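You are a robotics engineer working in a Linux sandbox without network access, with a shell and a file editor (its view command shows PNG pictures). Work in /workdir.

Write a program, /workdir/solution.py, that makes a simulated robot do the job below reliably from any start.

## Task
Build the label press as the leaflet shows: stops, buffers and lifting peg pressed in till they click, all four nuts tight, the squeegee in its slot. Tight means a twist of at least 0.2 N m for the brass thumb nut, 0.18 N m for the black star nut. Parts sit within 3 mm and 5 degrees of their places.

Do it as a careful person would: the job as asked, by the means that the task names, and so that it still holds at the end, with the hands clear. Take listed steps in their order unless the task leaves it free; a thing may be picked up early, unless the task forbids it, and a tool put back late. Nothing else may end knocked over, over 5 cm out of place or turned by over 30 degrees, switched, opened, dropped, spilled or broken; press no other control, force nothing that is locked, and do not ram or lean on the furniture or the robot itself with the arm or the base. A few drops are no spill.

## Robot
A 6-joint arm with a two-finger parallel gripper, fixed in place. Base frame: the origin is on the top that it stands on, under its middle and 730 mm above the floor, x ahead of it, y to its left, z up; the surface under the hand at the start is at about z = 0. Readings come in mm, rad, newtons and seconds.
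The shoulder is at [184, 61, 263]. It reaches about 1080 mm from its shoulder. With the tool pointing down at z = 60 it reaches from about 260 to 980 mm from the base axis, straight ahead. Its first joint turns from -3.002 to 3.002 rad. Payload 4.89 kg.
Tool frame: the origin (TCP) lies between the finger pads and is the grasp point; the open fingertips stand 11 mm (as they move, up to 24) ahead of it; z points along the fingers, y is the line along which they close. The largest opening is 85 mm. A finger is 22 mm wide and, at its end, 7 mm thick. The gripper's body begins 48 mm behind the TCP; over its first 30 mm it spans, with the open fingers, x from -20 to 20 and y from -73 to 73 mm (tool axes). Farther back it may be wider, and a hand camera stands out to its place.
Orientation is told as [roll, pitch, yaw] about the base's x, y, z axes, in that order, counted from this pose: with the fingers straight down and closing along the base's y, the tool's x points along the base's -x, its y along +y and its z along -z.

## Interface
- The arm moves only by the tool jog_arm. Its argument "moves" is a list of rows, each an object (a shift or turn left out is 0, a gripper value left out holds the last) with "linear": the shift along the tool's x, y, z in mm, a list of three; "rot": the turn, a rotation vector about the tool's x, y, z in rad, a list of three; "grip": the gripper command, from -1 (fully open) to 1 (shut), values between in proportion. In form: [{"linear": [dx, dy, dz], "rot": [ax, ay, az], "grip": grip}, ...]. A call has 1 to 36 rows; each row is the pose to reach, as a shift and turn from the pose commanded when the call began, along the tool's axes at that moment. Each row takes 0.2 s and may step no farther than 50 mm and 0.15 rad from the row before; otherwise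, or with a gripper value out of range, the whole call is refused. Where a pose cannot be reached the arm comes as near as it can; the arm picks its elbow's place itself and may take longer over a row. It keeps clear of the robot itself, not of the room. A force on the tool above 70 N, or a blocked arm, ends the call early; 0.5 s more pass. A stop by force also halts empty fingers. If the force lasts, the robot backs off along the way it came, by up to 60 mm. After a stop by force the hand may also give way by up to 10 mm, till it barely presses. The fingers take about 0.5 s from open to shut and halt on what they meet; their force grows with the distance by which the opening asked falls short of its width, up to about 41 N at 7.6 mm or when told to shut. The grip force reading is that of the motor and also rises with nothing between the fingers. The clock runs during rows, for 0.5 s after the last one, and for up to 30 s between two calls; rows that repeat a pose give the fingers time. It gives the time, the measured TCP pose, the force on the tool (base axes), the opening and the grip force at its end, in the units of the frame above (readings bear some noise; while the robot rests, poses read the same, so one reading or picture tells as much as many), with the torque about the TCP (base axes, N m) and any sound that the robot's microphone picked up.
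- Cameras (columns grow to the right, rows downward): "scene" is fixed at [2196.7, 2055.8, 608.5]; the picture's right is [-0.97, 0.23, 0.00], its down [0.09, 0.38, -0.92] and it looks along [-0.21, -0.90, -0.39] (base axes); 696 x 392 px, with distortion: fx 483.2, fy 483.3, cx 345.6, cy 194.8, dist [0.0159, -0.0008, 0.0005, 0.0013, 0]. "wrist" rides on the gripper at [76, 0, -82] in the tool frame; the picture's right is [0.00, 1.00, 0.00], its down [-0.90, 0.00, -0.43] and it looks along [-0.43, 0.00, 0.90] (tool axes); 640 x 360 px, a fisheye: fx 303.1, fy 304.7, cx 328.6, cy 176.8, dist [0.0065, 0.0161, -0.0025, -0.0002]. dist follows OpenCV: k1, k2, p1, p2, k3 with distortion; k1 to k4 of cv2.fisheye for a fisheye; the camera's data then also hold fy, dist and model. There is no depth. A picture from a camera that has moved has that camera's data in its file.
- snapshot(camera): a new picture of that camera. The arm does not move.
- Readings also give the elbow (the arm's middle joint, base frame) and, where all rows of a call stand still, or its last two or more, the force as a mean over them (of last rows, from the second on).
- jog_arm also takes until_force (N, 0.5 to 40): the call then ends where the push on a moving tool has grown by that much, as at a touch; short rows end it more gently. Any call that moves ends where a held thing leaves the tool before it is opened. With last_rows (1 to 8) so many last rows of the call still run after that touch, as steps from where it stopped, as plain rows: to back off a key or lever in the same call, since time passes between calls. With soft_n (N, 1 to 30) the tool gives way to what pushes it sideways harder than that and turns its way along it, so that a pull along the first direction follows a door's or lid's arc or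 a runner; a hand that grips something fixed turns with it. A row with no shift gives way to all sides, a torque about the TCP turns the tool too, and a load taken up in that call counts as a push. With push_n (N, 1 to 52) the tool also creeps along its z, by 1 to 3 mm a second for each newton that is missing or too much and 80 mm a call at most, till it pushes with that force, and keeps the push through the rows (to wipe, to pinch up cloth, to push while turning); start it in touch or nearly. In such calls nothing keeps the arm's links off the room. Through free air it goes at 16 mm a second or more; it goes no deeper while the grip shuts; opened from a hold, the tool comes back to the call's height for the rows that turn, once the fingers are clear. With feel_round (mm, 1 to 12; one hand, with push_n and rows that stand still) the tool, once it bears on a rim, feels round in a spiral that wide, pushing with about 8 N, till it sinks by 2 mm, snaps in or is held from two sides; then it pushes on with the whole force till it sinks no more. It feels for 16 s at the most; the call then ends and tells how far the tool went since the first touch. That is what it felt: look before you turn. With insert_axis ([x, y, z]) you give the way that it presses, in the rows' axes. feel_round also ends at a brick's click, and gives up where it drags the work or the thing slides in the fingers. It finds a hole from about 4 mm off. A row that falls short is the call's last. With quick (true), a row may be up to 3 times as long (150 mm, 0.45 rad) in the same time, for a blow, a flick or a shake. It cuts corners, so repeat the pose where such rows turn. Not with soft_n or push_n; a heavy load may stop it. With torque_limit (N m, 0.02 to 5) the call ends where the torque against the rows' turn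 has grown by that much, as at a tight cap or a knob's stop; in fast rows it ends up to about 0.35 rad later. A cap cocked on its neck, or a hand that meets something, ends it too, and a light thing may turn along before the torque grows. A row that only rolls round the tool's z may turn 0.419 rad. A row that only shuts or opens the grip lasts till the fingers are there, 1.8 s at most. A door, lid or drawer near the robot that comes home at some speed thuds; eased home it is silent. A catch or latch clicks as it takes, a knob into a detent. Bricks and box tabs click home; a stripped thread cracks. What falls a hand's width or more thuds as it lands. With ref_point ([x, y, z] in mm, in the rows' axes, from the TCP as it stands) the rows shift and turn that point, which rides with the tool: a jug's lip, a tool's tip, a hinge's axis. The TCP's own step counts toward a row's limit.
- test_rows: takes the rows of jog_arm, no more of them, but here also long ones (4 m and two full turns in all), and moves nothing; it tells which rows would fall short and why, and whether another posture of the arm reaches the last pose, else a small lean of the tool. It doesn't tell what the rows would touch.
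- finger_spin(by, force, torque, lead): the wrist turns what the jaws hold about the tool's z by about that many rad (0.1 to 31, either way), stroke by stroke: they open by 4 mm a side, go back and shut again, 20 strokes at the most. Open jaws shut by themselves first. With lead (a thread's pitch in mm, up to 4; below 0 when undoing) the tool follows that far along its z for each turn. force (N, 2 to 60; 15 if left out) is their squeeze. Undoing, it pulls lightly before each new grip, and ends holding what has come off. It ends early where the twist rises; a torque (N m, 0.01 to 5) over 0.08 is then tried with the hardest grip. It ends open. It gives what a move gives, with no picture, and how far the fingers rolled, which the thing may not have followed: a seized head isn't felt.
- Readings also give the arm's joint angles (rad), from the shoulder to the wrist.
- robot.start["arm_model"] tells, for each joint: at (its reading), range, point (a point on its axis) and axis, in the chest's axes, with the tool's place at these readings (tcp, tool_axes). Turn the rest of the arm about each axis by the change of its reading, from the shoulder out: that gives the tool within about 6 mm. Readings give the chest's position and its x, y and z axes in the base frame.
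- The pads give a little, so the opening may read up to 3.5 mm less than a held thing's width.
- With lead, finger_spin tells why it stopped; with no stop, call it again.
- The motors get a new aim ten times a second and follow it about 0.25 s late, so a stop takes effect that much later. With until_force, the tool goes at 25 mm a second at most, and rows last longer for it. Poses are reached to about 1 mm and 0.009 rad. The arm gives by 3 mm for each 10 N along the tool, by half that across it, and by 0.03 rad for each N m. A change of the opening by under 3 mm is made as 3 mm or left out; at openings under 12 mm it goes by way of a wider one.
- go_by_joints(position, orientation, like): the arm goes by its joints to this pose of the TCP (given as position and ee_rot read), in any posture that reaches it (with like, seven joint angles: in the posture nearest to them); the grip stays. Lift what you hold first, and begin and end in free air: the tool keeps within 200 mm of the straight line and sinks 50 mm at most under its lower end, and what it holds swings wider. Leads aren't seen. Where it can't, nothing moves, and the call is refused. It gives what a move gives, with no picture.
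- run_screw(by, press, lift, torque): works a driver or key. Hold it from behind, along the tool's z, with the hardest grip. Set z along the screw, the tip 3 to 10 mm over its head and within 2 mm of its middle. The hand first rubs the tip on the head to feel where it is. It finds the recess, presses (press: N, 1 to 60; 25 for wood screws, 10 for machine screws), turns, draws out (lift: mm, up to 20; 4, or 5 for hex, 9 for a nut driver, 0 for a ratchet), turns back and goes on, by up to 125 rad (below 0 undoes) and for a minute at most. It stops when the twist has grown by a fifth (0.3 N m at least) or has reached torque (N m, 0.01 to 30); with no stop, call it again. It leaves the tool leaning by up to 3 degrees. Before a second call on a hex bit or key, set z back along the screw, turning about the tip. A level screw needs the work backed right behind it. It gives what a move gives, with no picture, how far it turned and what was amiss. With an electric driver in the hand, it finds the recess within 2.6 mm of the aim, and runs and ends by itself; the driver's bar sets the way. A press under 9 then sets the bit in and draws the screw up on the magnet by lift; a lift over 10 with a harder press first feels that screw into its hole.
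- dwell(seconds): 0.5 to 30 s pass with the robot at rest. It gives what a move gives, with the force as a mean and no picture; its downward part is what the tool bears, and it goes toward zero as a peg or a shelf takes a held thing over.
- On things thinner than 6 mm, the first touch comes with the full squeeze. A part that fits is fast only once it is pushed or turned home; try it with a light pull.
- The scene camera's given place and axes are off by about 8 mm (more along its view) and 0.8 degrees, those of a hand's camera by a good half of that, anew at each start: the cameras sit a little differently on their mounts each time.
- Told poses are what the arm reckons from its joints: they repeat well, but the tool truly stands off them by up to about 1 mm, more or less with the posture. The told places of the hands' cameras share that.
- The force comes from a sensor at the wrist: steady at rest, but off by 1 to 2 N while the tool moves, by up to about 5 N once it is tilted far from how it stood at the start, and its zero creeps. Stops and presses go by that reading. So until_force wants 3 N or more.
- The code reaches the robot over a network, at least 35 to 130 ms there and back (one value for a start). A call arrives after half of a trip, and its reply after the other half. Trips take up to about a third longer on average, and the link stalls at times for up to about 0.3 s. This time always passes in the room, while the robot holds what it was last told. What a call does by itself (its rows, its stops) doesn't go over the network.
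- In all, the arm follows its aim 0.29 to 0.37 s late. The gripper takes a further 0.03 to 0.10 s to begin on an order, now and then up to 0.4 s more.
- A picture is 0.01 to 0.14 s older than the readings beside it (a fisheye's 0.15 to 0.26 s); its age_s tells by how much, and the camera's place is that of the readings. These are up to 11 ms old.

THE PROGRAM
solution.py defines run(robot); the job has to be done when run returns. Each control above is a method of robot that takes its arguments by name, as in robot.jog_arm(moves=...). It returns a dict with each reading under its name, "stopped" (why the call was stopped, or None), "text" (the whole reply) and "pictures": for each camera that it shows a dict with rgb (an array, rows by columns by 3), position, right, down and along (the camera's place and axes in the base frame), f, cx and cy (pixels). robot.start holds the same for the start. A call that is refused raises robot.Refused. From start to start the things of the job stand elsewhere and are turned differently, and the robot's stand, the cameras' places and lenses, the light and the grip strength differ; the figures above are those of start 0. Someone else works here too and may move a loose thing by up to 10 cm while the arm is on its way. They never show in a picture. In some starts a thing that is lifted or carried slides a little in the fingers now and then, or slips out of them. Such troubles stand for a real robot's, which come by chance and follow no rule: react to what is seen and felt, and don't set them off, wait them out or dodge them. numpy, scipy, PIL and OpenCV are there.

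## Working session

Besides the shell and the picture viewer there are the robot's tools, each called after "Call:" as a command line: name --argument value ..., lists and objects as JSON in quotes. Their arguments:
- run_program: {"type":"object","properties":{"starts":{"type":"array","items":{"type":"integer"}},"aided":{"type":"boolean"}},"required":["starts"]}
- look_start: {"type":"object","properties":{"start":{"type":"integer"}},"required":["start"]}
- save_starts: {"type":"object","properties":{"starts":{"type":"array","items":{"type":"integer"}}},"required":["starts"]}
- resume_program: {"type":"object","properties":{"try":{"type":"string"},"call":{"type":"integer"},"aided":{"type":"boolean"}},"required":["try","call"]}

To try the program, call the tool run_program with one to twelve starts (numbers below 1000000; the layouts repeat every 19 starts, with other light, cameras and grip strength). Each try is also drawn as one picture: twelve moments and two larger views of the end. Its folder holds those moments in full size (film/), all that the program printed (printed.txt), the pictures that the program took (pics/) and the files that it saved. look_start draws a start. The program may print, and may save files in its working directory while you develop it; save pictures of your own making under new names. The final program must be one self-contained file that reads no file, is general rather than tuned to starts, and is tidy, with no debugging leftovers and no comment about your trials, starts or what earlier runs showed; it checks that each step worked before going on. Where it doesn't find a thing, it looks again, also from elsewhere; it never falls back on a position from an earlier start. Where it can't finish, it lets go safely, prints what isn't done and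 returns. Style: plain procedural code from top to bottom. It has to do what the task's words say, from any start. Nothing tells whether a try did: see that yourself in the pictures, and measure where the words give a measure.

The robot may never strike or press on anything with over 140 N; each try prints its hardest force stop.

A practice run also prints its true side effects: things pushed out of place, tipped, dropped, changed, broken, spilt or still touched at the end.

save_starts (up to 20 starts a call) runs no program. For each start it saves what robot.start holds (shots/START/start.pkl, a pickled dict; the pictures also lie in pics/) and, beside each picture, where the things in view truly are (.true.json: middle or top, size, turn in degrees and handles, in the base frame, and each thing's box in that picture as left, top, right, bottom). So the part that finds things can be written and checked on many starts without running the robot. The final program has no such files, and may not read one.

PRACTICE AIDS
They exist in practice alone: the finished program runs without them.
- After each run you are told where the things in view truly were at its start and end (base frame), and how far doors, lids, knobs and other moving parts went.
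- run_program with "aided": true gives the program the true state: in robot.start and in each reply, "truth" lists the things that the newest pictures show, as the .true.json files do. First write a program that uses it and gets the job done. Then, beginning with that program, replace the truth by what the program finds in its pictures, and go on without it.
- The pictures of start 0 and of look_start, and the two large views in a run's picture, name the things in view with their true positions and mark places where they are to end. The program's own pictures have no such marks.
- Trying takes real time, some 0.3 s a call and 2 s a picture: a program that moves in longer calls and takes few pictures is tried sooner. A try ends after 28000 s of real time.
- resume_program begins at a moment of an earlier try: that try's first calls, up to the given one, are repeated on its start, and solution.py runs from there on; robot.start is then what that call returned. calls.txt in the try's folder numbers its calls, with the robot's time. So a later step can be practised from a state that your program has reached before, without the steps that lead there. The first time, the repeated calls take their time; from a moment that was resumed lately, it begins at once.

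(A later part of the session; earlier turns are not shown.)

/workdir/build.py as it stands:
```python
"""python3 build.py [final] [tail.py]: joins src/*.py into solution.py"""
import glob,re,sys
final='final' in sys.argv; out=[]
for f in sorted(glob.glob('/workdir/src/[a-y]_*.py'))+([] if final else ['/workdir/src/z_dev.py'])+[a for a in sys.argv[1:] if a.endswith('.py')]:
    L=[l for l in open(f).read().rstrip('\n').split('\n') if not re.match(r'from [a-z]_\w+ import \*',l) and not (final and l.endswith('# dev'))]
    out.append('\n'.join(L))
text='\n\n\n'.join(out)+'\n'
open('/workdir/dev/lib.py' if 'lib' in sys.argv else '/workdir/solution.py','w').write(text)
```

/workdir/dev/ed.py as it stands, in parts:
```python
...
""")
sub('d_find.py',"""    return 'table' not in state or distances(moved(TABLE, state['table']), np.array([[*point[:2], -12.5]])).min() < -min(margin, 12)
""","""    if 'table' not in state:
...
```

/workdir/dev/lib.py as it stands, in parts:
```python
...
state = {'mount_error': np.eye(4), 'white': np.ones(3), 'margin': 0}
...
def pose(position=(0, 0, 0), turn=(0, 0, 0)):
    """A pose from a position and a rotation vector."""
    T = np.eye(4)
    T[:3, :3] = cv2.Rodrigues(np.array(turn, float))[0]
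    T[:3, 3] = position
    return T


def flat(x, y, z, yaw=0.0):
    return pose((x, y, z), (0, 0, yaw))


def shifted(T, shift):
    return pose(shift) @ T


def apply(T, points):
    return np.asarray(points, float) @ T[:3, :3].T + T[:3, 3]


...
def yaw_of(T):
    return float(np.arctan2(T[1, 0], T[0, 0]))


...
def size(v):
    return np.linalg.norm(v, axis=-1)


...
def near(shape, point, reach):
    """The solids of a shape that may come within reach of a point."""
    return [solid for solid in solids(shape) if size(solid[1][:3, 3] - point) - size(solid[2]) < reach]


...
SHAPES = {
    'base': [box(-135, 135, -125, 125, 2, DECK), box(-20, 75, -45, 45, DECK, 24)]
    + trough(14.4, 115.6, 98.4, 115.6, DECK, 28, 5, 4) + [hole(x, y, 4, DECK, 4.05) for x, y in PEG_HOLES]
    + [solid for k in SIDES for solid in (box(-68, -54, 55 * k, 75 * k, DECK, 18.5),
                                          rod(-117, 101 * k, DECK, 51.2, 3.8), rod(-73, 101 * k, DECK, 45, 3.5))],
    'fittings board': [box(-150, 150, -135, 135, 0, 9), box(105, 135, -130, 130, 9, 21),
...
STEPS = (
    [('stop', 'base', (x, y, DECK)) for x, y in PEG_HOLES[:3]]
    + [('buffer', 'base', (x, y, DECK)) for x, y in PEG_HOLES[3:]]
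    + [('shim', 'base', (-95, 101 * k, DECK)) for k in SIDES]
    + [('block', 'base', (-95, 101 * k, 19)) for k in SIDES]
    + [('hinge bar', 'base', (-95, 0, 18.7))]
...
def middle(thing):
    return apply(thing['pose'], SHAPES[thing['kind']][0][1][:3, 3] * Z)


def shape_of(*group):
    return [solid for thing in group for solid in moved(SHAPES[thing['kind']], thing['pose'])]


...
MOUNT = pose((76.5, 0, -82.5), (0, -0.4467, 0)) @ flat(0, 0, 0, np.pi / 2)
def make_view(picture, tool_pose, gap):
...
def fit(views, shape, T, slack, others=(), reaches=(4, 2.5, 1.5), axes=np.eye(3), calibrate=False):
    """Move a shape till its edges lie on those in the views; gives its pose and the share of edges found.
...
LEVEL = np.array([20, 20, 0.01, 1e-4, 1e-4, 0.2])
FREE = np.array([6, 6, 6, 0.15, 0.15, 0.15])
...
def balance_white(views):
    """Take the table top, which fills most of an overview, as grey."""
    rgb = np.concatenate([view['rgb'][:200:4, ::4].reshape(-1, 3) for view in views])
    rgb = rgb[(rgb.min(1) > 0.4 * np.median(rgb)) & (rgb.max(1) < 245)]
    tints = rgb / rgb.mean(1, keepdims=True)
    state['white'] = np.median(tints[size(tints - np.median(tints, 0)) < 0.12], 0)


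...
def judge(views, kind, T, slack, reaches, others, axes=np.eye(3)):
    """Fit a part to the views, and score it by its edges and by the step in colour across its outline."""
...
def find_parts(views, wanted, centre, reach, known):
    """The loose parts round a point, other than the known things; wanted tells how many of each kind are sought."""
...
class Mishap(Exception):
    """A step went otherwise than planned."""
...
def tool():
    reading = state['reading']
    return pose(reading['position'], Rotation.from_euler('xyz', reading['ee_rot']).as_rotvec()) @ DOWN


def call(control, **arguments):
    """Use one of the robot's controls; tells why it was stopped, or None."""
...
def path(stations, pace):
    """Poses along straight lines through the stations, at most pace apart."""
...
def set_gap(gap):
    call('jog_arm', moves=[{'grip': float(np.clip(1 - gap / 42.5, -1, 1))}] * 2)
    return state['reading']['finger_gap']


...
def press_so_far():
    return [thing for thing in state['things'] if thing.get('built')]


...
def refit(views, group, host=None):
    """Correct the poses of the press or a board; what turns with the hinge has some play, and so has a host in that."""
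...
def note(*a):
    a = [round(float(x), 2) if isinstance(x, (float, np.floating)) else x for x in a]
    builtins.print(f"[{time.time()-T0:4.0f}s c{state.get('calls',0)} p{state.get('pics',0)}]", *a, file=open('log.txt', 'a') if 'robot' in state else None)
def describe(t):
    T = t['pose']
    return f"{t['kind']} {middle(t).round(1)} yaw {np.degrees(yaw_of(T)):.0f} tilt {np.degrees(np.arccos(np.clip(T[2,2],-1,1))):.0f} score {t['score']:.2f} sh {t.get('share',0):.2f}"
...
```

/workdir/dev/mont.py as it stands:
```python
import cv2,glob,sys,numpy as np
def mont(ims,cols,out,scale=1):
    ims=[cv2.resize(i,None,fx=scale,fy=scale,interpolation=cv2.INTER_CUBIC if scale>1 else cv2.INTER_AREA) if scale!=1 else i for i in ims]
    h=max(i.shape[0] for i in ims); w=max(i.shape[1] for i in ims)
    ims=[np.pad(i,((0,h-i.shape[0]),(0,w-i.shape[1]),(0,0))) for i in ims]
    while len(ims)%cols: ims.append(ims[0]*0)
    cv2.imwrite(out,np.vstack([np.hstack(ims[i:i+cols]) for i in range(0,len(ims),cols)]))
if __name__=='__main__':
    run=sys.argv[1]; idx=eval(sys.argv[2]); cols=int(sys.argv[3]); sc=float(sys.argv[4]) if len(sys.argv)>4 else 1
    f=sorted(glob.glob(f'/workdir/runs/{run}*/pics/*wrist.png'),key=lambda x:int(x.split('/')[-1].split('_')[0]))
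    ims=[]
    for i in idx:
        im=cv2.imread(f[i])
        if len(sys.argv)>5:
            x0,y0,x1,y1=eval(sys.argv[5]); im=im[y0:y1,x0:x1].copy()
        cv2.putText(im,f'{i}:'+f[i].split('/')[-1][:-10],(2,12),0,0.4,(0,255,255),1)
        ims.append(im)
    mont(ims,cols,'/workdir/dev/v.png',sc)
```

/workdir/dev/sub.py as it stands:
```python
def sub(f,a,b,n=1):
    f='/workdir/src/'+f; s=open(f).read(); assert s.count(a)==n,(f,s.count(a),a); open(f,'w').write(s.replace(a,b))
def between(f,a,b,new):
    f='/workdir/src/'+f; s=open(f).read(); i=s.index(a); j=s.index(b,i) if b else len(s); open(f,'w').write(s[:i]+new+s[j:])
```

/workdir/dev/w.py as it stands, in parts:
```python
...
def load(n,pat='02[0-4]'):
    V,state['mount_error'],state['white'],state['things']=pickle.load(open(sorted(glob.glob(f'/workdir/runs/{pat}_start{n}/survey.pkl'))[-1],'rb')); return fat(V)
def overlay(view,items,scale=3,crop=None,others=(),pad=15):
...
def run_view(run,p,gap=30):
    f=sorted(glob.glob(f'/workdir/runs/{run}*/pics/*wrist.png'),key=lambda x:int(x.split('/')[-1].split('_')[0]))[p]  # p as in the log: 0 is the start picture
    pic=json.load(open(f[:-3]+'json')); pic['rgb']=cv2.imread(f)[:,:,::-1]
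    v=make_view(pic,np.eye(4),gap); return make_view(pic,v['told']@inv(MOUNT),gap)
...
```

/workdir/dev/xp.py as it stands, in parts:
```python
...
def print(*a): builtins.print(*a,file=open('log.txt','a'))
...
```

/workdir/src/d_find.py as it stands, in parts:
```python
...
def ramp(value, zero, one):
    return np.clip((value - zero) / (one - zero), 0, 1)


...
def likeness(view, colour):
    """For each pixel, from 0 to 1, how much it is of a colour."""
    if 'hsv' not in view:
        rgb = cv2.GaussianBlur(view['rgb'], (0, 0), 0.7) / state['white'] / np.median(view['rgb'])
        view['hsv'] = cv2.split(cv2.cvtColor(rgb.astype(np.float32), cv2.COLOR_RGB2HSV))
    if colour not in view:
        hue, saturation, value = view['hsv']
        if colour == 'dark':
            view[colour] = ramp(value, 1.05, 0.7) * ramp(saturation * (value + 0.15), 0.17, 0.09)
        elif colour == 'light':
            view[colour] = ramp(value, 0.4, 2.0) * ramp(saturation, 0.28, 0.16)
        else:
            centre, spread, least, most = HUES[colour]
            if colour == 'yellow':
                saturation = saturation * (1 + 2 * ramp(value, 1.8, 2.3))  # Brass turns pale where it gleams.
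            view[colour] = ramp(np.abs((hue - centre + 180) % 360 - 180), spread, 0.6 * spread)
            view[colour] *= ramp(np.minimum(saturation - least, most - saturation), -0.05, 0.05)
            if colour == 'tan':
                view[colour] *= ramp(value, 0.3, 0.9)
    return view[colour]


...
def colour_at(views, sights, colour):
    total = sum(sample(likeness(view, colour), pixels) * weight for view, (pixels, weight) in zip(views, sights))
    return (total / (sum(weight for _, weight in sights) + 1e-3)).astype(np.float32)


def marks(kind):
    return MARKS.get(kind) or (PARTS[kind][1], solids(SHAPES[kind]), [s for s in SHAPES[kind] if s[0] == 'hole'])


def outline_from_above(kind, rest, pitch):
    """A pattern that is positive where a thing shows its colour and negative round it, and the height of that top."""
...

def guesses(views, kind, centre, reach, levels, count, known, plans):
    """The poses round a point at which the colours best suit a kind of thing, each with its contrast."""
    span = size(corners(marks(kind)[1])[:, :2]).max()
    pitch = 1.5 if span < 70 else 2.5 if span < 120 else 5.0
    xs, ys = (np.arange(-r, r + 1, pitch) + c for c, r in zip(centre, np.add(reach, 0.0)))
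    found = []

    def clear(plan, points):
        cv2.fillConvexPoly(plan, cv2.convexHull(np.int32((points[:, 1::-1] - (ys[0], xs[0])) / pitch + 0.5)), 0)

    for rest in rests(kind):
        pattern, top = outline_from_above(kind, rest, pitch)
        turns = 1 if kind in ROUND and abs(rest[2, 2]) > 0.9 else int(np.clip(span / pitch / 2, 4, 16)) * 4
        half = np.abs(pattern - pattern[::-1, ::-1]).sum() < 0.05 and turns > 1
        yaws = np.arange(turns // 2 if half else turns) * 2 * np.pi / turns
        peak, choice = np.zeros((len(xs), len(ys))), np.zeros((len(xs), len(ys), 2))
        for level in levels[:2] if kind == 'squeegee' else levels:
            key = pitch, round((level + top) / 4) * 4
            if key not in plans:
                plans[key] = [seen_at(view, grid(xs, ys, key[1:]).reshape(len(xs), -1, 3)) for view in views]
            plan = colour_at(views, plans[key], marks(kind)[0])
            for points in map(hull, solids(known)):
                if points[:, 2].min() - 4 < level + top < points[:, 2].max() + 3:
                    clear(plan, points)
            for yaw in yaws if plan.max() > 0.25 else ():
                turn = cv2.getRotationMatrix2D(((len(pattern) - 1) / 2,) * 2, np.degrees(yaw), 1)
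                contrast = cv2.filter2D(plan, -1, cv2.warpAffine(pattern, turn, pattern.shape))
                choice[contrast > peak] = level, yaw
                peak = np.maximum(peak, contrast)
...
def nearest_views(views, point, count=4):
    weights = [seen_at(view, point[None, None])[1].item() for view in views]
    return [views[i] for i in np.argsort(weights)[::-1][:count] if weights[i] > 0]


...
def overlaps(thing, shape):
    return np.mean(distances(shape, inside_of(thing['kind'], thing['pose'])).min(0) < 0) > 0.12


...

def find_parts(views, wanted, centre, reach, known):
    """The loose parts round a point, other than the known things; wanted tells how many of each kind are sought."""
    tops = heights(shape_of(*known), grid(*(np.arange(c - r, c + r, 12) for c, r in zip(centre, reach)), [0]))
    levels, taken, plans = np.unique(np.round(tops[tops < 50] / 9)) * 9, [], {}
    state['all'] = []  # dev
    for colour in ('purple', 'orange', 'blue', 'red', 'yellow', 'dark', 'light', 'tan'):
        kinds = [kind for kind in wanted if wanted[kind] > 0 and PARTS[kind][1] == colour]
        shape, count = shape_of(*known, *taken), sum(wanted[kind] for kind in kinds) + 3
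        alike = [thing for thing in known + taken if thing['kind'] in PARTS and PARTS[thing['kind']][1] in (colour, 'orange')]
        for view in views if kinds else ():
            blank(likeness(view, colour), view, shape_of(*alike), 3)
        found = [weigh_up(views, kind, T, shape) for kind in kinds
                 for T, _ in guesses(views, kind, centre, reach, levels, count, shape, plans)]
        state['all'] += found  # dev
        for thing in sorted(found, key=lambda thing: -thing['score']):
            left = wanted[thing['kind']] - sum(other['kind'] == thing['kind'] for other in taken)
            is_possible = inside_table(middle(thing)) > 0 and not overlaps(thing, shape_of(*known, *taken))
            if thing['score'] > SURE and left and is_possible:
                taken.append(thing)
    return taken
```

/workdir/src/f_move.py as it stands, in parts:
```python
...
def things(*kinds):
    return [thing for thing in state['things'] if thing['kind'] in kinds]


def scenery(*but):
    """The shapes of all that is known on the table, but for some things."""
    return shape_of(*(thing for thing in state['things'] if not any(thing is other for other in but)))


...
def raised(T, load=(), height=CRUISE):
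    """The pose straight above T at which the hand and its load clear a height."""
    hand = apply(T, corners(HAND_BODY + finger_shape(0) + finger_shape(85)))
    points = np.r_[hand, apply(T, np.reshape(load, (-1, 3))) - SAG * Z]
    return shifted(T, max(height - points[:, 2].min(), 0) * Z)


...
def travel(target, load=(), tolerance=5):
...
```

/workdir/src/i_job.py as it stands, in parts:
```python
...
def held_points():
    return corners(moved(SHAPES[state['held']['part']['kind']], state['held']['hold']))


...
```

```bash
cd /workdir; cat src/h_plan.py
```

```text
from g_world import *
# ---------------------------------------------------------------- choosing a grip

OPENING = 7
TOPPLING = pose((0, 0, 8.3), (0, 0.97, 0))  # The strip, let go so, falls from its edge onto its face.
MAP_CORNER, MAP_SIZE = np.array([0, -1200]), np.array([900, 1600])

# Where the fingers may take hold of each part: a solid, and the axis along which they close on it.
HANDLES = {
    **{kind: [(SHAPES[kind][0], Y)] for kind in NUTS},
    **{kind: [(SHAPES[kind][0], Y), (SHAPES[kind][-1], Y), (box(-3, 3, -3, 3, *length), Z)]
       for kind, length in zip(PEGS, ((-8.7, 11), (-8.7, 13), (-9.5, 23.7)))},
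    'shim': [(SHAPES['shim'][0], axis) for axis in (X, Y)],
    'keeper': [(SHAPES['keeper'][0], axis) for axis in (X, Y, Z)],
    'block': [(box(-33, 33, -13, 13, 0, 14.8), axis) for axis in (X, Y)],
    'hinge bar': [(box(-9.7, 9.7, -85, 85, 8, 19.7), X)],
    'screen': list(zip(SHAPES['screen'][1:5], (Y, Y, X, X))),
    'strip': [(SHAPES['strip'][0], axis) for axis in (X, Z)],
    'squeegee': [(SHAPES['squeegee'][0], Y), (box(-45, 45, -8, 8, 0, 58), Z)],
}


def symmetries(kind):
    """The turns that leave a part as it was."""
    if kind in ROUND:
        return [flat(0, 0, 0, k * np.pi / 12) for k in range(24)]
    axes = (Z, X, Y) if kind in ('shim', 'keeper', 'strip') else (Z,) if kind in ('block', 'squeegee') else ()
    return [np.eye(4)] + [pose(turn=np.pi * axis) for axis in axes]


@functools.lru_cache(None)
def hand_points(width):
    """Points on the fingers' ends, on their links and on the hand's body, as the hand opens from a grip."""
    fingers = moved(finger_shape(width + OPENING), pose((0, 0, fingertip(width) - fingertip(width + OPENING))))
    ends = [(sort, place @ pose(-np.sign(place[1, 3]) * Y), half + Y) for sort, place, half in fingers[:2]]
    ends = skin(ends, 3.7)
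    is_low = ends[:, 2] > fingertip(width) - 20
    return ends[is_low], np.r_[ends[~is_low][::4], skin(fingers[2:], 9)], skin(HAND_BODY, 16)


@functools.lru_cache(None)
def grips(kind):
    """The ways to grip a part: the tool's poses in its frame, the widths between the pads, what each costs, and
    whether it is firm; one that is not takes hold with a corner of the pads."""
    found = []
    for (sort, place, half), across in HANDLES[kind]:
        width, (a, b) = 2 * half @ across, [axis for axis in (X, Y, Z) if axis @ across == 0]
        if 'rod' in sort:
            face = apply(place, grid([0], [0], np.arange(0.25 - half[2], half[2], 0.5)))
            ideal, angles = min(len(face), 20), np.arange(13)
            slides, depths = (1.3, 2.6, 4, 6, 8, 9.5, 11), (2, 3, 3.7, 4.4, 5.2, 6, 7, 8.5, 10, 12, 14)
        else:
            face = apply(place, grid(*(np.arange(0.5 - h, h) if h else [0] for h in half * (1 - across))))
            ideal = np.minimum(np.sort([2 * half @ a, 2 * half @ b]), (15, 20)).prod()
            angles = np.arange(1 if kind in PEGS else 24)
            slides, depths = (4, 8, 13, 22, 35, 48, 60), (4, 5.5, 7, 8.5, 10, 12, 14, 16)
        hand = np.concatenate(hand_points(width))
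        for angle, slide in grid(angles * np.pi / 12, np.r_[0, slides, np.negative(slides)]):
            along = np.cos(angle) * b + np.sin(angle) * a
            side = np.cross(across, along)
            under = face[np.abs((face - place[:3, 3]) @ side - slide) < 10]
            for depth in depths if len(under) else ():
                tip = (under @ along).min() - 0.4 + depth
                pressed = under[under @ along < tip]
                G = np.eye(4)
                G[:3, :3] = np.c_[side, across, along]
                G[:3, 3] = place[:3, 3] + slide * side + (tip - fingertip(width) - place[:3, 3] @ along) * along
                share = len(pressed) / ideal
                if share < (0.4 if 'rod' in sort else 0.15) or distances(SHAPES[kind], apply(G, hand)).min() < 1.2:
                    continue
                off_centre = (pressed.mean(0) - G[:3, 3]) @ side
                cost = 9 * max(1 - share, 0) ** 2 + 0.02 * off_centre ** 2 + 0.04 * size(pressed.mean(0)[:2])
                cost += 0.02 * width + 0.5 * abs(np.sin(2 * angle)) + 0.5 * max(5 - depth, 0)
                found += [(G @ flat(0, 0, 0, flip), width, cost, share >= 0.4) for flip in (0, np.pi)]
    return tuple(np.array(column) for column in zip(*found))


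def height_maps(shape, margin=0):
    """For each of some distances, a map of the highest surface within that distance and a margin of each point."""
    top = np.zeros(MAP_SIZE, np.float32)
    for points in sorted(map(hull, solids(shape)), key=lambda points: points[:, 2].max()):
        outline = cv2.convexHull(np.int32(16 * (points[:, :2] - MAP_CORNER)[:, ::-1]))
        cv2.fillConvexPoly(top, outline, points[:, 2].max(), shift=4)
    forms = {r: cv2.MORPH_ELLIPSE if r < 5 else cv2.MORPH_RECT for r in (0, 1, 2, 4, 8, 35)}
    return {r: cv2.dilate(top, cv2.getStructuringElement(form, (2 * (r + margin) + 1,) * 2)) for r, form in forms.items()}


def placed(poses, points):
    return np.float32(points) @ np.float32(poses[:, :3, :3]).transpose(0, 2, 1) + np.float32(poses[:, None, :3, 3])


def sunk(points, *maps):
    """For each map and set of points, how far the lowest of the points is under the map's surface."""
    cells = np.clip(np.int32(points[..., :2] - MAP_CORNER + 0.5), 0, MAP_SIZE - 1)
    return [(top[cells[..., 0], cells[..., 1]] - points[..., 2]).max(1) for top in maps]


def crowding(poses, widths, maps, allowance, roll=0.0):
    """What it costs to put the hand at each pose, with the last joint near an angle, and by how much it has to
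    stay higher, within an allowance."""
    lean, slant = np.arccos(np.clip(-poses[:, 2, 2], -1, 1)), np.arcsin(np.clip(np.abs(poses[:, 2, 1]), 0, 1))
    cost, lift = np.full(len(poses), np.inf), np.zeros(len(poses))
    for width in np.unique(widths):
        ends, links, body = hand_points(width)
        chosen = np.flatnonzero((lean < 1.15) & (slant < 0.7) & (widths == width))
        chosen = chosen[sunk(placed(poses[chosen], ends[::7]), maps[1])[0] + 0.9 <= allowance]
        tight, close, clear = sunk(placed(poses[chosen], ends), maps[1], maps[2], maps[4])
        links_tight, links_clear = sunk(placed(poses[chosen], links), maps[4], maps[8])
        need = np.max([tight + 0.9, links_tight + 1.5, sunk(placed(poses[chosen], body), maps[8])[0] + 4, 0 * tight], 0)
        T = poses[chosen]
        T[:, 2, 3] += need
        reached, rolls, arm = arm_at(T)
        spare = np.minimum(room(arm) - LINK, room(placed(T, HAND_OUTLINE)) - 6)
        is_fine = (need <= allowance) & reached & (spare > 2) & (sunk(arm - np.outer(LINK_HEIGHTS, Z), maps[35])[0] < 0)
        cost[chosen] = np.where(is_fine, 0.4 * need + 1.5 * (close > need) + 0.6 * (clear > need) + 0.5 * (links_clear > need)
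                                + 0.4 * np.maximum(tight + 2 - need, 0) + 0.06 * (rolls - roll) ** 2
                                + 0.15 * np.maximum(15 - spare, 0), np.inf)
        lift[chosen] = need
    return cost + 1.5 * lean ** 2 + 4 * slant ** 2, lift


def ways_to_hold(part, T, usable, allowance, roll=0.0, margin=0):
    """For each usable grip, the best of the turns of a part at T that look alike: its cost, the turn, and the lift."""
    kind, (G, widths, _, _) = part['kind'], grips(part['kind'])
    maps, turns = height_maps(scenery(part, *things('leaflet')), margin), np.array(symmetries(kind))
    if kind in ROUND:
        turns = flat(0, 0, 0, np.arctan2(T[2, 1], T[2, 0])) @ turns
    costs, lifts = np.full((len(turns), len(G)), np.inf), np.zeros((len(turns), len(G)))
    for k, turn in enumerate(turns):
        costs[k, usable], lifts[k, usable] = crowding(T @ turn @ G[usable], widths[usable], maps, allowance, roll)
    choice = costs.argmin(0), np.arange(len(G))
    return costs[choice], turns[choice[0]], lifts[choice]


def over_grip(T, height):
    """The pose by some height over T from which the pads slide down to T in their own planes."""
    up = Z - T[2, 1] * T[:3, 1]
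    return shifted(T, height * up / up[2])


def plan_picks(part, firmly=True):
    is_firm = grips(part['kind'])[3]
    return ways_to_hold(part, part['pose'], is_firm | (not firmly), 0.6, margin=state['margin'])


def plan_move(part, picks, place, allowance, to_spin=False):
    """The best of the picks with which to put a part at a place, or None; it may be let go above the place by an
    allowance. A nut that is to be spun has to be held along the tool's axis."""
    G, widths, total, _ = grips(part['kind'])
    total = total + picks[0]
    if to_spin:
        total[(G[:, 2, 2] > -0.999) | (size(G[:, :2, 3]) > 0.1)] = np.inf
    if not np.isfinite(total.min()):
        return None
    costs, turns, lifts = ways_to_hold(part, place, np.isfinite(total), allowance, -0.3 * to_spin)
    total = total + 1.3 * costs
    for j in np.argsort(total)[:min(np.isfinite(total).sum(), 60):4]:
        pick, load = part['pose'] @ picks[1][j] @ G[j], apply(inv(G[j]), corners(SHAPES[part['kind']]))
        above = corners(shape_of(part))[:, 2].max() - corners(moved(finger_shape(widths[j])[:2], pick))[:, 2].min()
        if route(pick, place @ turns[j] @ G[j], load) and route(tool(), over_grip(pick, above + 30)):
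            return {'spin': picks[1][j], 'rise': picks[2][j], 'above': above, 'grip': G[j], 'width': widths[j],
                    'place': place, 'turn': turns[j], 'lift': lifts[j]}
    return None


def rack_places(part):
    """The rack's empty holes, those with the most room round them first."""
    others = [middle(thing) for thing in loose(*PARTS) if thing is not part] + [1e3 * Z]
    places = [board['pose'] @ pose((x, y, 21)) for board in things('fittings board') for x, y in RACK_HOLES]
    gaps = [size(others - T[:3, 3]).min() for T in places]
    return [places[i] for i in np.argsort(gaps)[::-1] if gaps[i] > 20]


def flat_places(part):
    """The ways to lay a part on the roomiest spots of the boards."""
    kind, span = part['kind'], span_of(part['kind'])
    top = height_maps(scenery(part, *things('leaflet')))[0][::4, ::4]

    def highest(field, reach):
        return cv2.dilate(field, cv2.getStructuringElement(cv2.MORPH_ELLIPSE, (2 * int(reach / 4) + 1,) * 2))

    spots = np.c_[grid(*map(range, top.shape)) * 4 + MAP_CORNER, top.ravel()]
    is_flat = (highest(top, span + 14) + highest(-top, span + 14) < 1) & (np.abs(top - 9) < 2)
    cost = sum(highest(top, span + reach) - top for reach in (25, 45, 80)).ravel() + 0.25 * np.abs(spots[:, 0] - 480)
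    cost += 0.02 * size(spots - part['pose'][:3, 3]) + 3 * np.maximum(np.abs(size(spots[:, :2] - FOOT[:2]) - 560) - 230, 0)
    cost[~is_flat.ravel()] = np.inf
    ways = sorted(rests(kind)[kind in PEGS:3], key=lambda T: -T[2, 2]) if kind != 'strip' else [np.eye(4), TOPPLING]
    for _ in range(3):
        if np.isfinite(cost.min()):
            spot = spots[cost.argmin()]
            cost[size(spots - spot) < 70] = np.inf
            yaws = (1.6, -1.6, 3.1, 0) if kind in ROUND else (1.6, 0, 0.8, -0.8)
            yield from (flat(*spot, yaw) @ rest for rest in ways for yaw in yaws)


def plan_way(part, goal, halts, firmly=True):
    """The first move of a part toward its goal, or None; it may be put down on the way so many times, and has to
    be if it is not gripped firmly."""
    kind, picks = part['kind'], plan_picks(part, firmly)
    plan = plan_move(part, picks, goal, ENTRY[kind][1], kind in NUTS) if firmly else None
    if plan or halts == 0:
        return plan
    for place in (rack_places(part)[:3] if kind in PEGS else []) + [*flat_places(part)] * (halts > (kind in PEGS)):
        plan = plan_move(part, picks, place, ENTRY[kind][1] if kind in PEGS and place[2, 2] > 0.9 else 1.5)
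        if plan:
            was, part['pose'] = part['pose'], place
            onward = kind == 'strip' or plan_way(part, goal, halts - 1)
            part['pose'] = was
            if onward:
                return plan
    return None


def plan_nudge(part):
    """A level shift that takes a part out from between its neighbours and no nearer to falling off the table."""
    was, start, maps = part['pose'], middle(part), height_maps(scenery(part))
    points = inside_of(part['kind'], was)

    def trouble(shift):
        way = np.concatenate([points + t * shift for t in (0.25, 0.5, 0.75, 1)])
        in_the_way = np.mean(sunk(way[:, None], maps[0])[0] > 0)
        hemmed_in = np.mean(np.array(sunk(points[:, None] + shift, maps[4], maps[8])) > 0)
        overhang = max(min(inside_table(start), 35) - inside_table(start + shift), 0)
        return 100 * in_the_way + 10 * hemmed_in + 0.5 * overhang + 0.04 * size(shift)

    def grip_cost(shift):
        part['pose'] = shifted(was, shift)
        cost = (grips(part['kind'])[2] + ways_to_hold(part, part['pose'], grips(part['kind'])[3], 0.6, margin=2)[0]).min()
        part['pose'] = was
        return min(cost, 20)

    shifts = [length * flat(0, 0, 0, k * np.pi / 8)[:3, 0] for length in (12, 17, 22, 35, 55, 80) for k in range(16)]
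    return min(sorted(shifts, key=trouble)[:20], key=lambda shift: trouble(shift) + grip_cost(shift))
```

```bash
cd /workdir; cat > dev/k1.py <<'E'
import sys; sys.path.insert(0,'/workdir/dev')
from w import *
def V(n,gap=73,run='070_start322'):
    f=f'/workdir/runs/{run}/pics/{n:03d}_wrist.png'
    pic=json.load(open(f[:-3]+'json')); pic['rgb']=cv2.imread(f)[:,:,::-1]
    v=make_view(pic,np.eye(4),gap); return make_view(pic,v['told']@inv(MOUNT),gap)
def setup():
    balance_white([run_view('070_start322',p,85) for p in range(1,5)])
    base={'kind':'base','pose':flat(442,-339,0,0),'built':True}
    th=[base]+[{'kind':k,'pose':base['pose']@pose(p),'built':True} for k,h,p in STEPS[:10]]
    state['things']=th
    vs=[run_view('070_start322',p,85) for p in range(1,12)]
    for _ in range(2):
        base['pose'],sh=fit(vs,SHAPES['base'],base['pose'],LEVEL,reaches=(12,9,7,5,3,2,1.5),calibrate=True)
    for t,(k,h,p) in zip(th[1:],STEPS): t['pose']=base['pose']@pose(p)
    state['things']+=[{'kind':'fittings board','pose':flat(442,-39,0,0)}]
    refit([V(347),V(349)],th)
    return sh
if __name__=='__main__':
    print(setup(), things('base')[0]['pose'][:3,3])
    pickle.dump({k:state[k] for k in ('things','white','mount_error')},open('/workdir/dev/k322.pkl','wb'))
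    vs=[V(351),V(354)]
    import time; t=time.time()
    r=find_parts(vs,{'keeper':1},np.array([377,-290.]),(80,80),state['things']); print(time.time()-t,r)
    for a in state['all']: print(describe(a))
    T=pose((377,-276,32),(0,0.32,0))@flat(0,0,0,0.05)
    s=judge(vs,'keeper',T,FREE,(7,5,3,2,1.5),scenery()); print(describe(s),s['contrast'])
    cv2.imwrite('/workdir/dev/v.png',np.hstack([overlay(v,[(SHAPES['keeper'],s['pose'])],3)[150:650,1000:1500] for v in vs]))
E
python3 dev/k1.py
```

```text
[   2s c0 p0]    refit base 11 [-0.04  0.02 -0.18] [ 1.48 -0.3  -0.25] 0.93
[   2s c0 p0]    refit hinge bar 1 [-0.23 -0.32 -0.  ] [-0.   -0.01 -3.78] 0.69
0.866949017715425 [ 441.76 -338.87   -0.18]
0.7913322448730469 []
keeper [ 433.  -327.4   28. ] yaw 90 tilt 0 score 0.08 sh 0.25
keeper [ 457.4 -207.1   18. ] yaw 0 tilt 0 score 0.14 sh 0.36
keeper [ 453.  -307.3   28. ] yaw -0 tilt 0 score 0.15 sh 0.30
keeper [ 406.1 -275.7   18. ] yaw 92 tilt 0 score 0.03 sh 0.10
keeper [ 419.7 -328.4   37. ] yaw -90 tilt 90 score 0.05 sh 0.26
keeper [ 442.5 -367.2   37. ] yaw 96 tilt 90 score 0.01 sh 0.07
keeper [ 426.6 -327.6   36.2] yaw 90 tilt 92 score 0.07 sh 0.22
keeper [ 448.9 -299.4   37. ] yaw 180 tilt 90 score 0.16 sh 0.40
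keeper [ 376.6 -276.    36.7] yaw 3 tilt 19 score 0.40 sh 0.91 0.1963774511184693
```

View /workdir/dev/v.png

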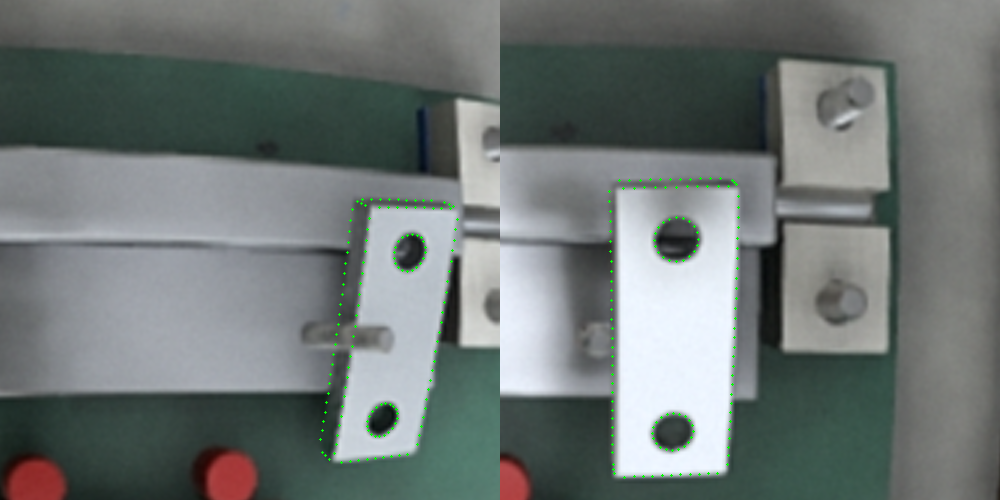

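```bash
cd /workdir; python3 - <<'E'
import sys; sys.path.insert(0,'/workdir/dev')
from sub import *
sub('d_find.py',"""            view[colour] = ramp(value, 0.4, 2.0) * ramp(saturation, 0.28, 0.16)
""","""            view[colour] = ramp(value, 0.4, 2.0) * ramp(saturation, 0.28, 0.16)
        elif colour == 'edges':
            view[colour] = ramp(cv2.morphologyEx(value, cv2.MORPH_GRADIENT, np.ones((3, 3))), 0.05, 0.25)
""")
sub('d_find.py','''def guesses(views, kind, centre, reach, levels, count, known, plans):
    """The poses round a point at which the colours best suit a kind of thing, each with its contrast."""
''','''def edges_of(pattern):
    """A pattern that is positive along the outline in another one and negative beside it."""
    line = cv2.morphologyEx(np.float32(pattern > 0), cv2.MORPH_GRADIENT, np.ones((3, 3)))
    beside = (pattern != 0) * (1 - line)
    return line / line.sum() - beside / beside.sum()


def guesses(views, kind, centre, reach, levels, count, known, plans, by_edges=False):
    """The poses round a point at which the colours, or the edges, best suit a kind of thing, each with its contrast."""
''')
sub('d_find.py',"""        pattern, top = outline_from_above(kind, rest, pitch)
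""","""        pattern, top = outline_from_above(kind, rest, pitch)
        pattern = edges_of(pattern) if by_edges else pattern
""")
sub('d_find.py',"plan = colour_at(views, plans[key], marks(kind)[0])","plan = colour_at(views, plans[key], 'edges' if by_edges else marks(kind)[0])")
E
cat > dev/k2.py <<'E'
import sys; sys.path.insert(0,'/workdir/dev')
from k1 import *
import time
state.update(pickle.load(open('/workdir/dev/k322.pkl','rb')))
ims=[]
for ns in ((351,354),(347,349),(356,358,360,362)):
    vs=[V(n) for n in ns]
    for use in [vs]+[[v] for v in vs[:2]]:
        t=time.time()
        g=guesses(use,'keeper',np.array([377,-330.]),(110,160),(18,27,36),5,(),{},True)
        print(ns,len(use),round(time.time()-t,1),[(T[:3,3].round().tolist(),round(np.degrees(yaw_of(T))),round(T[2,2]),round(c,2)) for T,c in g[:6]])
    ims.append(likeness(vs[1],'edges'))
cv2.imwrite('/workdir/dev/v.png',np.hstack(ims[:2])*255)
E
python3 dev/k2.py
```

```text
(351, 354) 2 0.4 [([346.0, -439.0, 27.0], 0, 1, np.float64(0.51)), ([376.0, -276.0, 27.0], 0, 1, np.float64(0.48)), ([346.0, -238.0, 27.0], 0, 1, np.float64(0.47)), ([402.0, -342.0, 36.0], 90, 1, np.float64(0.35)), ([378.0, -322.0, 27.0], 90, 1, np.float64(0.33)), ([340.0, -374.0, 49.0], -90, 0, np.float64(0.43))]
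(351, 354) 1 0.4 [([346.0, -439.0, 27.0], 0, 1, np.float64(0.52)), ([346.0, -240.0, 27.0], 0, 1, np.float64(0.47)), ([376.0, -272.0, 27.0], 172, 1, np.float64(0.45)), ([402.0, -350.0, 36.0], 90, 1, np.float64(0.33)), ([321.0, -277.0, 18.0], 90, 1, np.float64(0.33)), ([340.0, -390.0, 49.0], -90, 0, np.float64(0.46))]
(351, 354) 1 0.3 [([376.0, -276.0, 27.0], 0, 1, np.float64(0.58)), ([346.0, -438.0, 27.0], 0, 1, np.float64(0.51)), ([346.0, -238.0, 27.0], 0, 1, np.float64(0.5)), ([322.0, -398.0, 18.0], 90, 1, np.float64(0.46)), ([378.0, -322.0, 27.0], 90, 1, np.float64(0.37)), ([381.0, -380.0, 31.0], 90, 0, np.float64(0.5))]
(347, 349) 2 0.4 [([348.0, -238.0, 27.0], 0, 1, np.float64(0.5)), ([348.0, -439.0, 27.0], 0, 1, np.float64(0.45)), ([376.0, -276.0, 27.0], 0, 1, np.float64(0.42)), ([448.0, -170.0, 27.0], 0, 1, np.float64(0.33)), ([378.0, -406.0, 18.0], 90, 1, np.float64(0.32)), ([388.0, -372.0, 49.0], 90, 0, np.float64(0.36))]
(347, 349) 1 0.3 [([351.0, -439.0, 36.0], 0, 1, np.float64(0.5)), ([376.0, -274.0, 27.0], 172, 1, np.float64(0.45)), ([348.0, -240.0, 27.0], 0, 1, np.float64(0.44)), ([488.0, -240.0, 27.0], 0, 1, np.float64(0.35)), ([378.0, -404.0, 18.0], 90, 1, np.float64(0.35)), ([356.0, -451.0, 40.0], 0, 0, np.float64(0.49))]
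(347, 349) 1 0.4 [([348.0, -238.0, 27.0], 0, 1, np.float64(0.54)), ([348.0, -439.0, 27.0], 0, 1, np.float64(0.44)), ([376.0, -276.0, 27.0], 0, 1, np.float64(0.44)), ([448.0, -170.0, 27.0], 0, 1, np.float64(0.4)), ([483.0, -170.0, 27.0], 0, 1, np.float64(0.36)), ([351.0, -218.0, 31.0], 0, 0, np.float64(0.47))]
(356, 358, 360, 362) 4 0.4 [([346.0, -238.0, 27.0], 0, 1, np.float64(0.44)), ([346.0, -439.0, 27.0], 0, 1, np.float64(0.42)), ([378.0, -276.0, 36.0], 0, 1, np.float64(0.41)), ([450.0, -170.0, 27.0], 0, 1, np.float64(0.36)), ([441.0, -307.0, 18.0], 0, 1, np.float64(0.28)), ([334.0, -343.0, 40.0], 90, 0, np.float64(0.39))]
(356, 358, 360, 362) 1 0.4 [([345.0, -439.0, 27.0], 0, 1, np.float64(0.51)), ([345.0, -240.0, 27.0], 0, 1, np.float64(0.41)), ([381.0, -403.0, 18.0], 90, 1, np.float64(0.31)), ([322.0, -292.0, 36.0], 90, 1, np.float64(0.28)), ([322.0, -418.0, 36.0], 90, 1, np.float64(0.28)), ([338.0, -444.0, 40.0], 0, 0, np.float64(0.41))]
(356, 358, 360, 362) 1 0.3 [([345.0, -236.0, 27.0], 0, 1, np.float64(0.49)), ([345.0, -438.0, 27.0], 0, 1, np.float64(0.47)), ([316.0, -170.0, 36.0], 0, 1, np.float64(0.32)), ([369.0, -276.0, 36.0], 8, 1, np.float64(0.31)), ([348.0, -307.0, 36.0], 90, 1, np.float64(0.31)), ([342.0, -234.0, 31.0], 180, 0, np.float64(0.45))][ WARN:0@3.648] global loadsave.cpp:1063 imwrite_ Unsupported depth image for selected encoder is fallbacked to CV_8U.
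```

View /workdir/dev/v.png

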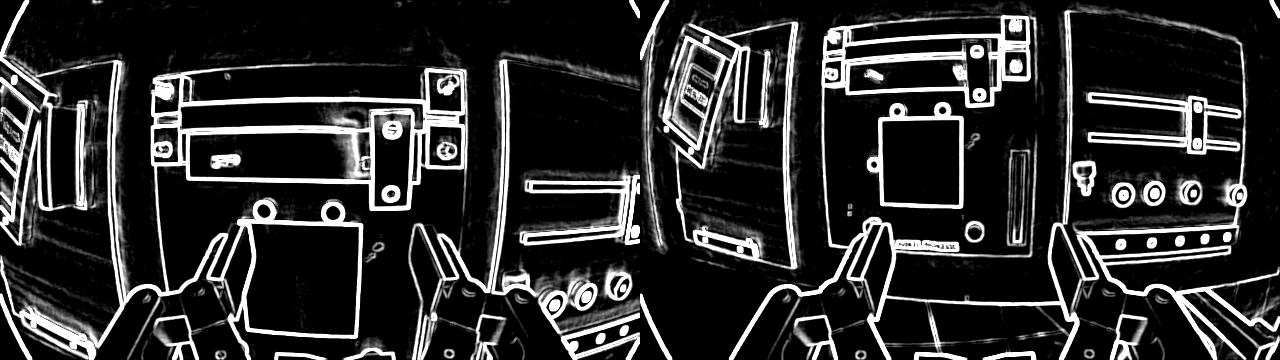

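```bash
cd /workdir; python3 - <<'E'
import sys; sys.path.insert(0,'/workdir/dev')
from sub import *
sub('d_find.py','''def find_parts(views, wanted, centre, reach, known):
''','''def find_by_edges(views, kind, centre, reach, levels, known):
    """The part, if any, that the edges round a point show; on something of its own colour it shows in no other way."""
    shape, found = shape_of(*known), []
    spots = np.array([middle(thing)[:2] for thing in known])
    for T, _ in guesses(views, kind, centre, reach, levels, 6, (), {}, by_edges=True):
        if size(spots - T[:2, 3]).min() > 6:
            close, others = nearest_views(views, T[:3, 3]), near(shape, T[:3, 3], 160)
            found += [judge(close, kind, T @ pose(turn=slant * inv(T)[:3, :3] @ np.cross(Z, T[:3, 0])), FREE,
                            (7, 5, 4, 3, 2, 1.5), others) for slant in (0, -0.3, 0.3)]
    state['edged'] = found  # dev
    found = [thing for thing in found if thing['share'] > 0.68 and not overlaps(thing, shape)]
    return sorted(found, key=lambda thing: -thing['share'])[:1]


def find_parts(views, wanted, centre, reach, known):
''')
sub('d_find.py','''                taken.append(thing)
    return taken''','''                taken.append(thing)
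    for kind in ('block', 'keeper'):
        if wanted.get(kind, 0) > sum(thing['kind'] == kind for thing in taken):
            taken += find_by_edges(views, kind, centre, reach, levels, known + taken)
    return taken''')
E
cat > dev/k3.py <<'E'
import sys; sys.path.insert(0,'/workdir/dev')
from k1 import *
import time
state.update(pickle.load(open('/workdir/dev/k322.pkl','rb')))
for ns,c,r in (((351,354),(377,-290),80),((347,349),(377,-330),150),((356,358,360,362),(377,-290),185)):
    vs=[V(n) for n in ns]; t=time.time(); state['edged']=[]
    res=find_parts(vs,{'keeper':1,'block':0},np.array(c,float),(r,r),state['things']); print(ns,round(time.time()-t,1),[describe(a) for a in res])
    for a in sorted(state['edged'],key=lambda a:-a['share'])[:6]: print('    ',describe(a),overlaps(a,scenery()))
E
python3 dev/k3.py; sed -n '/^def raised/,$p' src/f_move.py; cat build.py
```

```text
(351, 354) 2.1 ['keeper [ 376.6 -276.    36.7] yaw 3 tilt 18 score 0.40 sh 0.91']
     keeper [ 376.6 -276.    36.7] yaw 3 tilt 18 score 0.40 sh 0.91 False
     keeper [ 376.6 -276.    36.6] yaw 3 tilt 18 score 0.39 sh 0.90 False
     keeper [ 375.9 -274.4   30. ] yaw 0 tilt 5 score 0.38 sh 0.65 True
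     keeper [ 385.5 -368.5   30.8] yaw 90 tilt 90 score 0.00 sh 0.48 True
     keeper [ 336.1 -362.5   59.3] yaw 93 tilt 99 score 0.11 sh 0.47 False
     keeper [ 336.5 -312.1   58.3] yaw -89 tilt 81 score 0.09 sh 0.47 False
(347, 349) 2.4 ['keeper [ 376.3 -275.7   35.4] yaw 3 tilt 17 score 0.40 sh 0.92']
     keeper [ 376.3 -275.7   35.4] yaw 3 tilt 17 score 0.40 sh 0.92 False
     keeper [ 376.4 -275.6   35.2] yaw 2 tilt 16 score 0.40 sh 0.91 False
     keeper [ 376.4 -275.7   35.3] yaw 2 tilt 16 score 0.39 sh 0.90 False
     keeper [ 343.4 -458.4   13.5] yaw -2 tilt 89 score 0.00 sh 0.57 True
     keeper [ 390.9 -332.1   48.8] yaw 90 tilt 98 score 0.00 sh 0.54 False
     keeper [ 390.6 -373.1   48.9] yaw 90 tilt 98 score 0.00 sh 0.52 False
(356, 358, 360, 362) 3.3 ['keeper [ 376.5 -275.8   36. ] yaw 3 tilt 18 score 0.37 sh 0.88']
     keeper [ 438.8 -118.7   13. ] yaw 90 tilt 92 score 0.00 sh 0.92 True
     keeper [ 394.8 -119.9    4.3] yaw 90 tilt 89 score 0.00 sh 0.91 True
     keeper [ 438.4 -120.9    8. ] yaw 90 tilt 93 score 0.00 sh 0.90 True
     keeper [ 394.9 -120.7    4.2] yaw 90 tilt 89 score 0.00 sh 0.89 True
     keeper [ 376.5 -275.8   36. ] yaw 3 tilt 18 score 0.37 sh 0.88 False
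     keeper [ 438.6 -122.5   11.5] yaw 91 tilt 92 score 0.00 sh 0.86 True
def raised(T, load=(), height=CRUISE):
    """The pose straight above T at which the hand and its load clear a height."""
    hand = apply(T, corners(HAND_BODY + finger_shape(0) + finger_shape(85)))
    points = np.r_[hand, apply(T, np.reshape(load, (-1, 3))) - SAG * Z]
    return shifted(T, max(height - points[:, 2].min(), 0) * Z)


def route(start, target, load=()):
    """The stations of a way up from start, across, and down to the target, or None."""
    for height in CRUISE + np.array([0, 25, 55, 100, 160, 230]):
        first, last = raised(start, load, height), raised(target, load, height)
        yaw = (lean_and_yaw(first)[1] + lean_and_yaw(last)[1]) / 2
        outside = raised(hand_pose((530, (first[1, 3] + last[1, 3]) / 2, 0), yaw), load, height)
        for stations in ([first, last], [first, outside, last]):
            way = [raised(T, load, height) for T in path(stations, 40)]
            if all(is_free(T, load) for T in way[1:]):
                return way + [target]
    return None


def travel(target, load=(), tolerance=5):
    stations = route(tool(), target, load)
    if stations is None:
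        raise Mishap('there is no free way')
    if size(tool()[:3, 3] - stations[0][:3, 3]) > 3 and go(stations[0], pace=20, rest=0):
        raise Mishap('the hand was stopped as it rose')
    last_leg = size(target[:3, 3] - stations[-2][:3, 3]) > 3
    if go(*stations[1:-1], rest=0 if last_leg else 2) or last_leg and go(target, pace=15, until_force=15):
        raise Mishap('the hand was stopped on its way')
    if size(tool()[:3, 3] - target[:3, 3]) > tolerance:
        raise Mishap('the arm fell short')


def look_from(eye, point, yaw):
    """A view of a point from eye, or from nearer the middle of the table if need be, with the hand turned near a yaw."""
    eye, point = np.array(eye, float), np.array(point, float)
    for inward in (0, 0.12, 0.25, 0.4, 0.6, 0.8):
        for turn in sorted(np.arange(-6, 6) * np.pi / 6, key=abs):
            T = aimed(eye + inward * (OUTLOOK - eye), point, yaw + turn)
            if is_free(T) and raised(T)[2, 3] == T[2, 3] and route(tool(), T):
                travel(T, tolerance=150)
                return look()
    raise Mishap('no place to look from')
"""python3 build.py [final] [tail.py]: joins src/*.py into solution.py"""
import glob,re,sys
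final='final' in sys.argv; out=[]
for f in sorted(glob.glob('/workdir/src/[a-y]_*.py'))+([] if final else ['/workdir/src/z_dev.py'])+[a for a in sys.argv[1:] if a.endswith('.py')]:
    L=[l for l in open(f).read().rstrip('\n').split('\n') if not re.match(r'from [a-z]_\w+ import \*',l) and not (final and l.endswith('# dev'))]
    out.append('\n'.join(L))
text='\n\n\n'.join(out)+'\n'
open('/workdir/dev/lib.py' if 'lib' in sys.argv else '/workdir/solution.py','w').write(text)
```

```bash
cd /workdir; python3 - <<'E'
import sys; sys.path.insert(0,'/workdir/dev')
from sub import *
sub('d_find.py','''        if size(spots - T[:2, 3]).min() > 6:
            close, others = nearest_views(views, T[:3, 3]), near(shape, T[:3, 3], 160)
            found += [judge(close, kind, T @ pose(turn=slant * inv(T)[:3, :3] @ np.cross(Z, T[:3, 0])), FREE,
                            (7, 5, 4, 3, 2, 1.5), others) for slant in (0, -0.3, 0.3)]
''','''        if abs(T[2, 2]) > 0.9 and size(spots - T[:2, 3]).min() > 6:
            close, others = nearest_views(views, T[:3, 3]), near(shape, T[:3, 3], 160)
            found += [judge(close, kind, T @ pose(turn=slant * Y), FREE, (7, 5, 4, 3, 2, 1.5), others)
                      for slant in (0, -0.3, 0.3)]
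''')
E
python3 dev/k3.py | grep -v "^   "
cat > dev/inj.py <<'E'
_fit_in = fit_in
_rng = None
_dropped = set()


def fit_in(group, host):
    global _rng
    held = state['held']
    if _rng is None:
        _rng = np.random.default_rng(int(state['robot'].start['pictures']['wrist']['rgb'].sum()) % 100000)
    kind, key = held['part']['kind'], len(press_so_far())
    odds = {'keeper': 1, 'thumb nut': 0.5, 'block': 0.4, 'strip': 0.6, 'star nut': 0.5, 'lifting peg': 0.6, 'squeegee': 1}.get(kind, 0)
    if group[0]['kind'] == 'base' and key not in _dropped:
        _dropped.add(key)
        if _rng.random() < odds:
            target = held['place'] @ held['turn'] @ inv(held['hold'])
            way = (tool()[:3, 3] - target[:3, 3]) * (1, 1, 0)
            length = size(way)
            far = kind == 'squeegee' or size(way) > 330 or kind == 'keeper' and key == 11
            d = _rng.uniform(45, 190) if far else _rng.uniform(25, 70)
            T = raised(shifted(target, way / length * min(d, length)), held_points())
            travel(T, held_points())
            note('  INJECT drop', kind, 'at', apply(inv(things('base')[0]['pose']), (T @ held['hold'])[:3, 3]))
            set_gap(held['width'] + 12)
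            call('dwell', seconds=1)
            set_gap(0)
            raise Mishap('dropped on purpose')
    return _fit_in(group, host)
E
python3 build.py dev/inj.py
```

```text
(351, 354) 1.6 ['keeper [ 376.6 -276.    36.7] yaw 3 tilt 18 score 0.40 sh 0.91']
(347, 349) 2.0 ['keeper [ 376.3 -275.7   35.4] yaw 3 tilt 17 score 0.40 sh 0.92']
(356, 358, 360, 362) 2.9 ['keeper [ 376.5 -275.8   36. ] yaw 3 tilt 18 score 0.37 sh 0.88']
```

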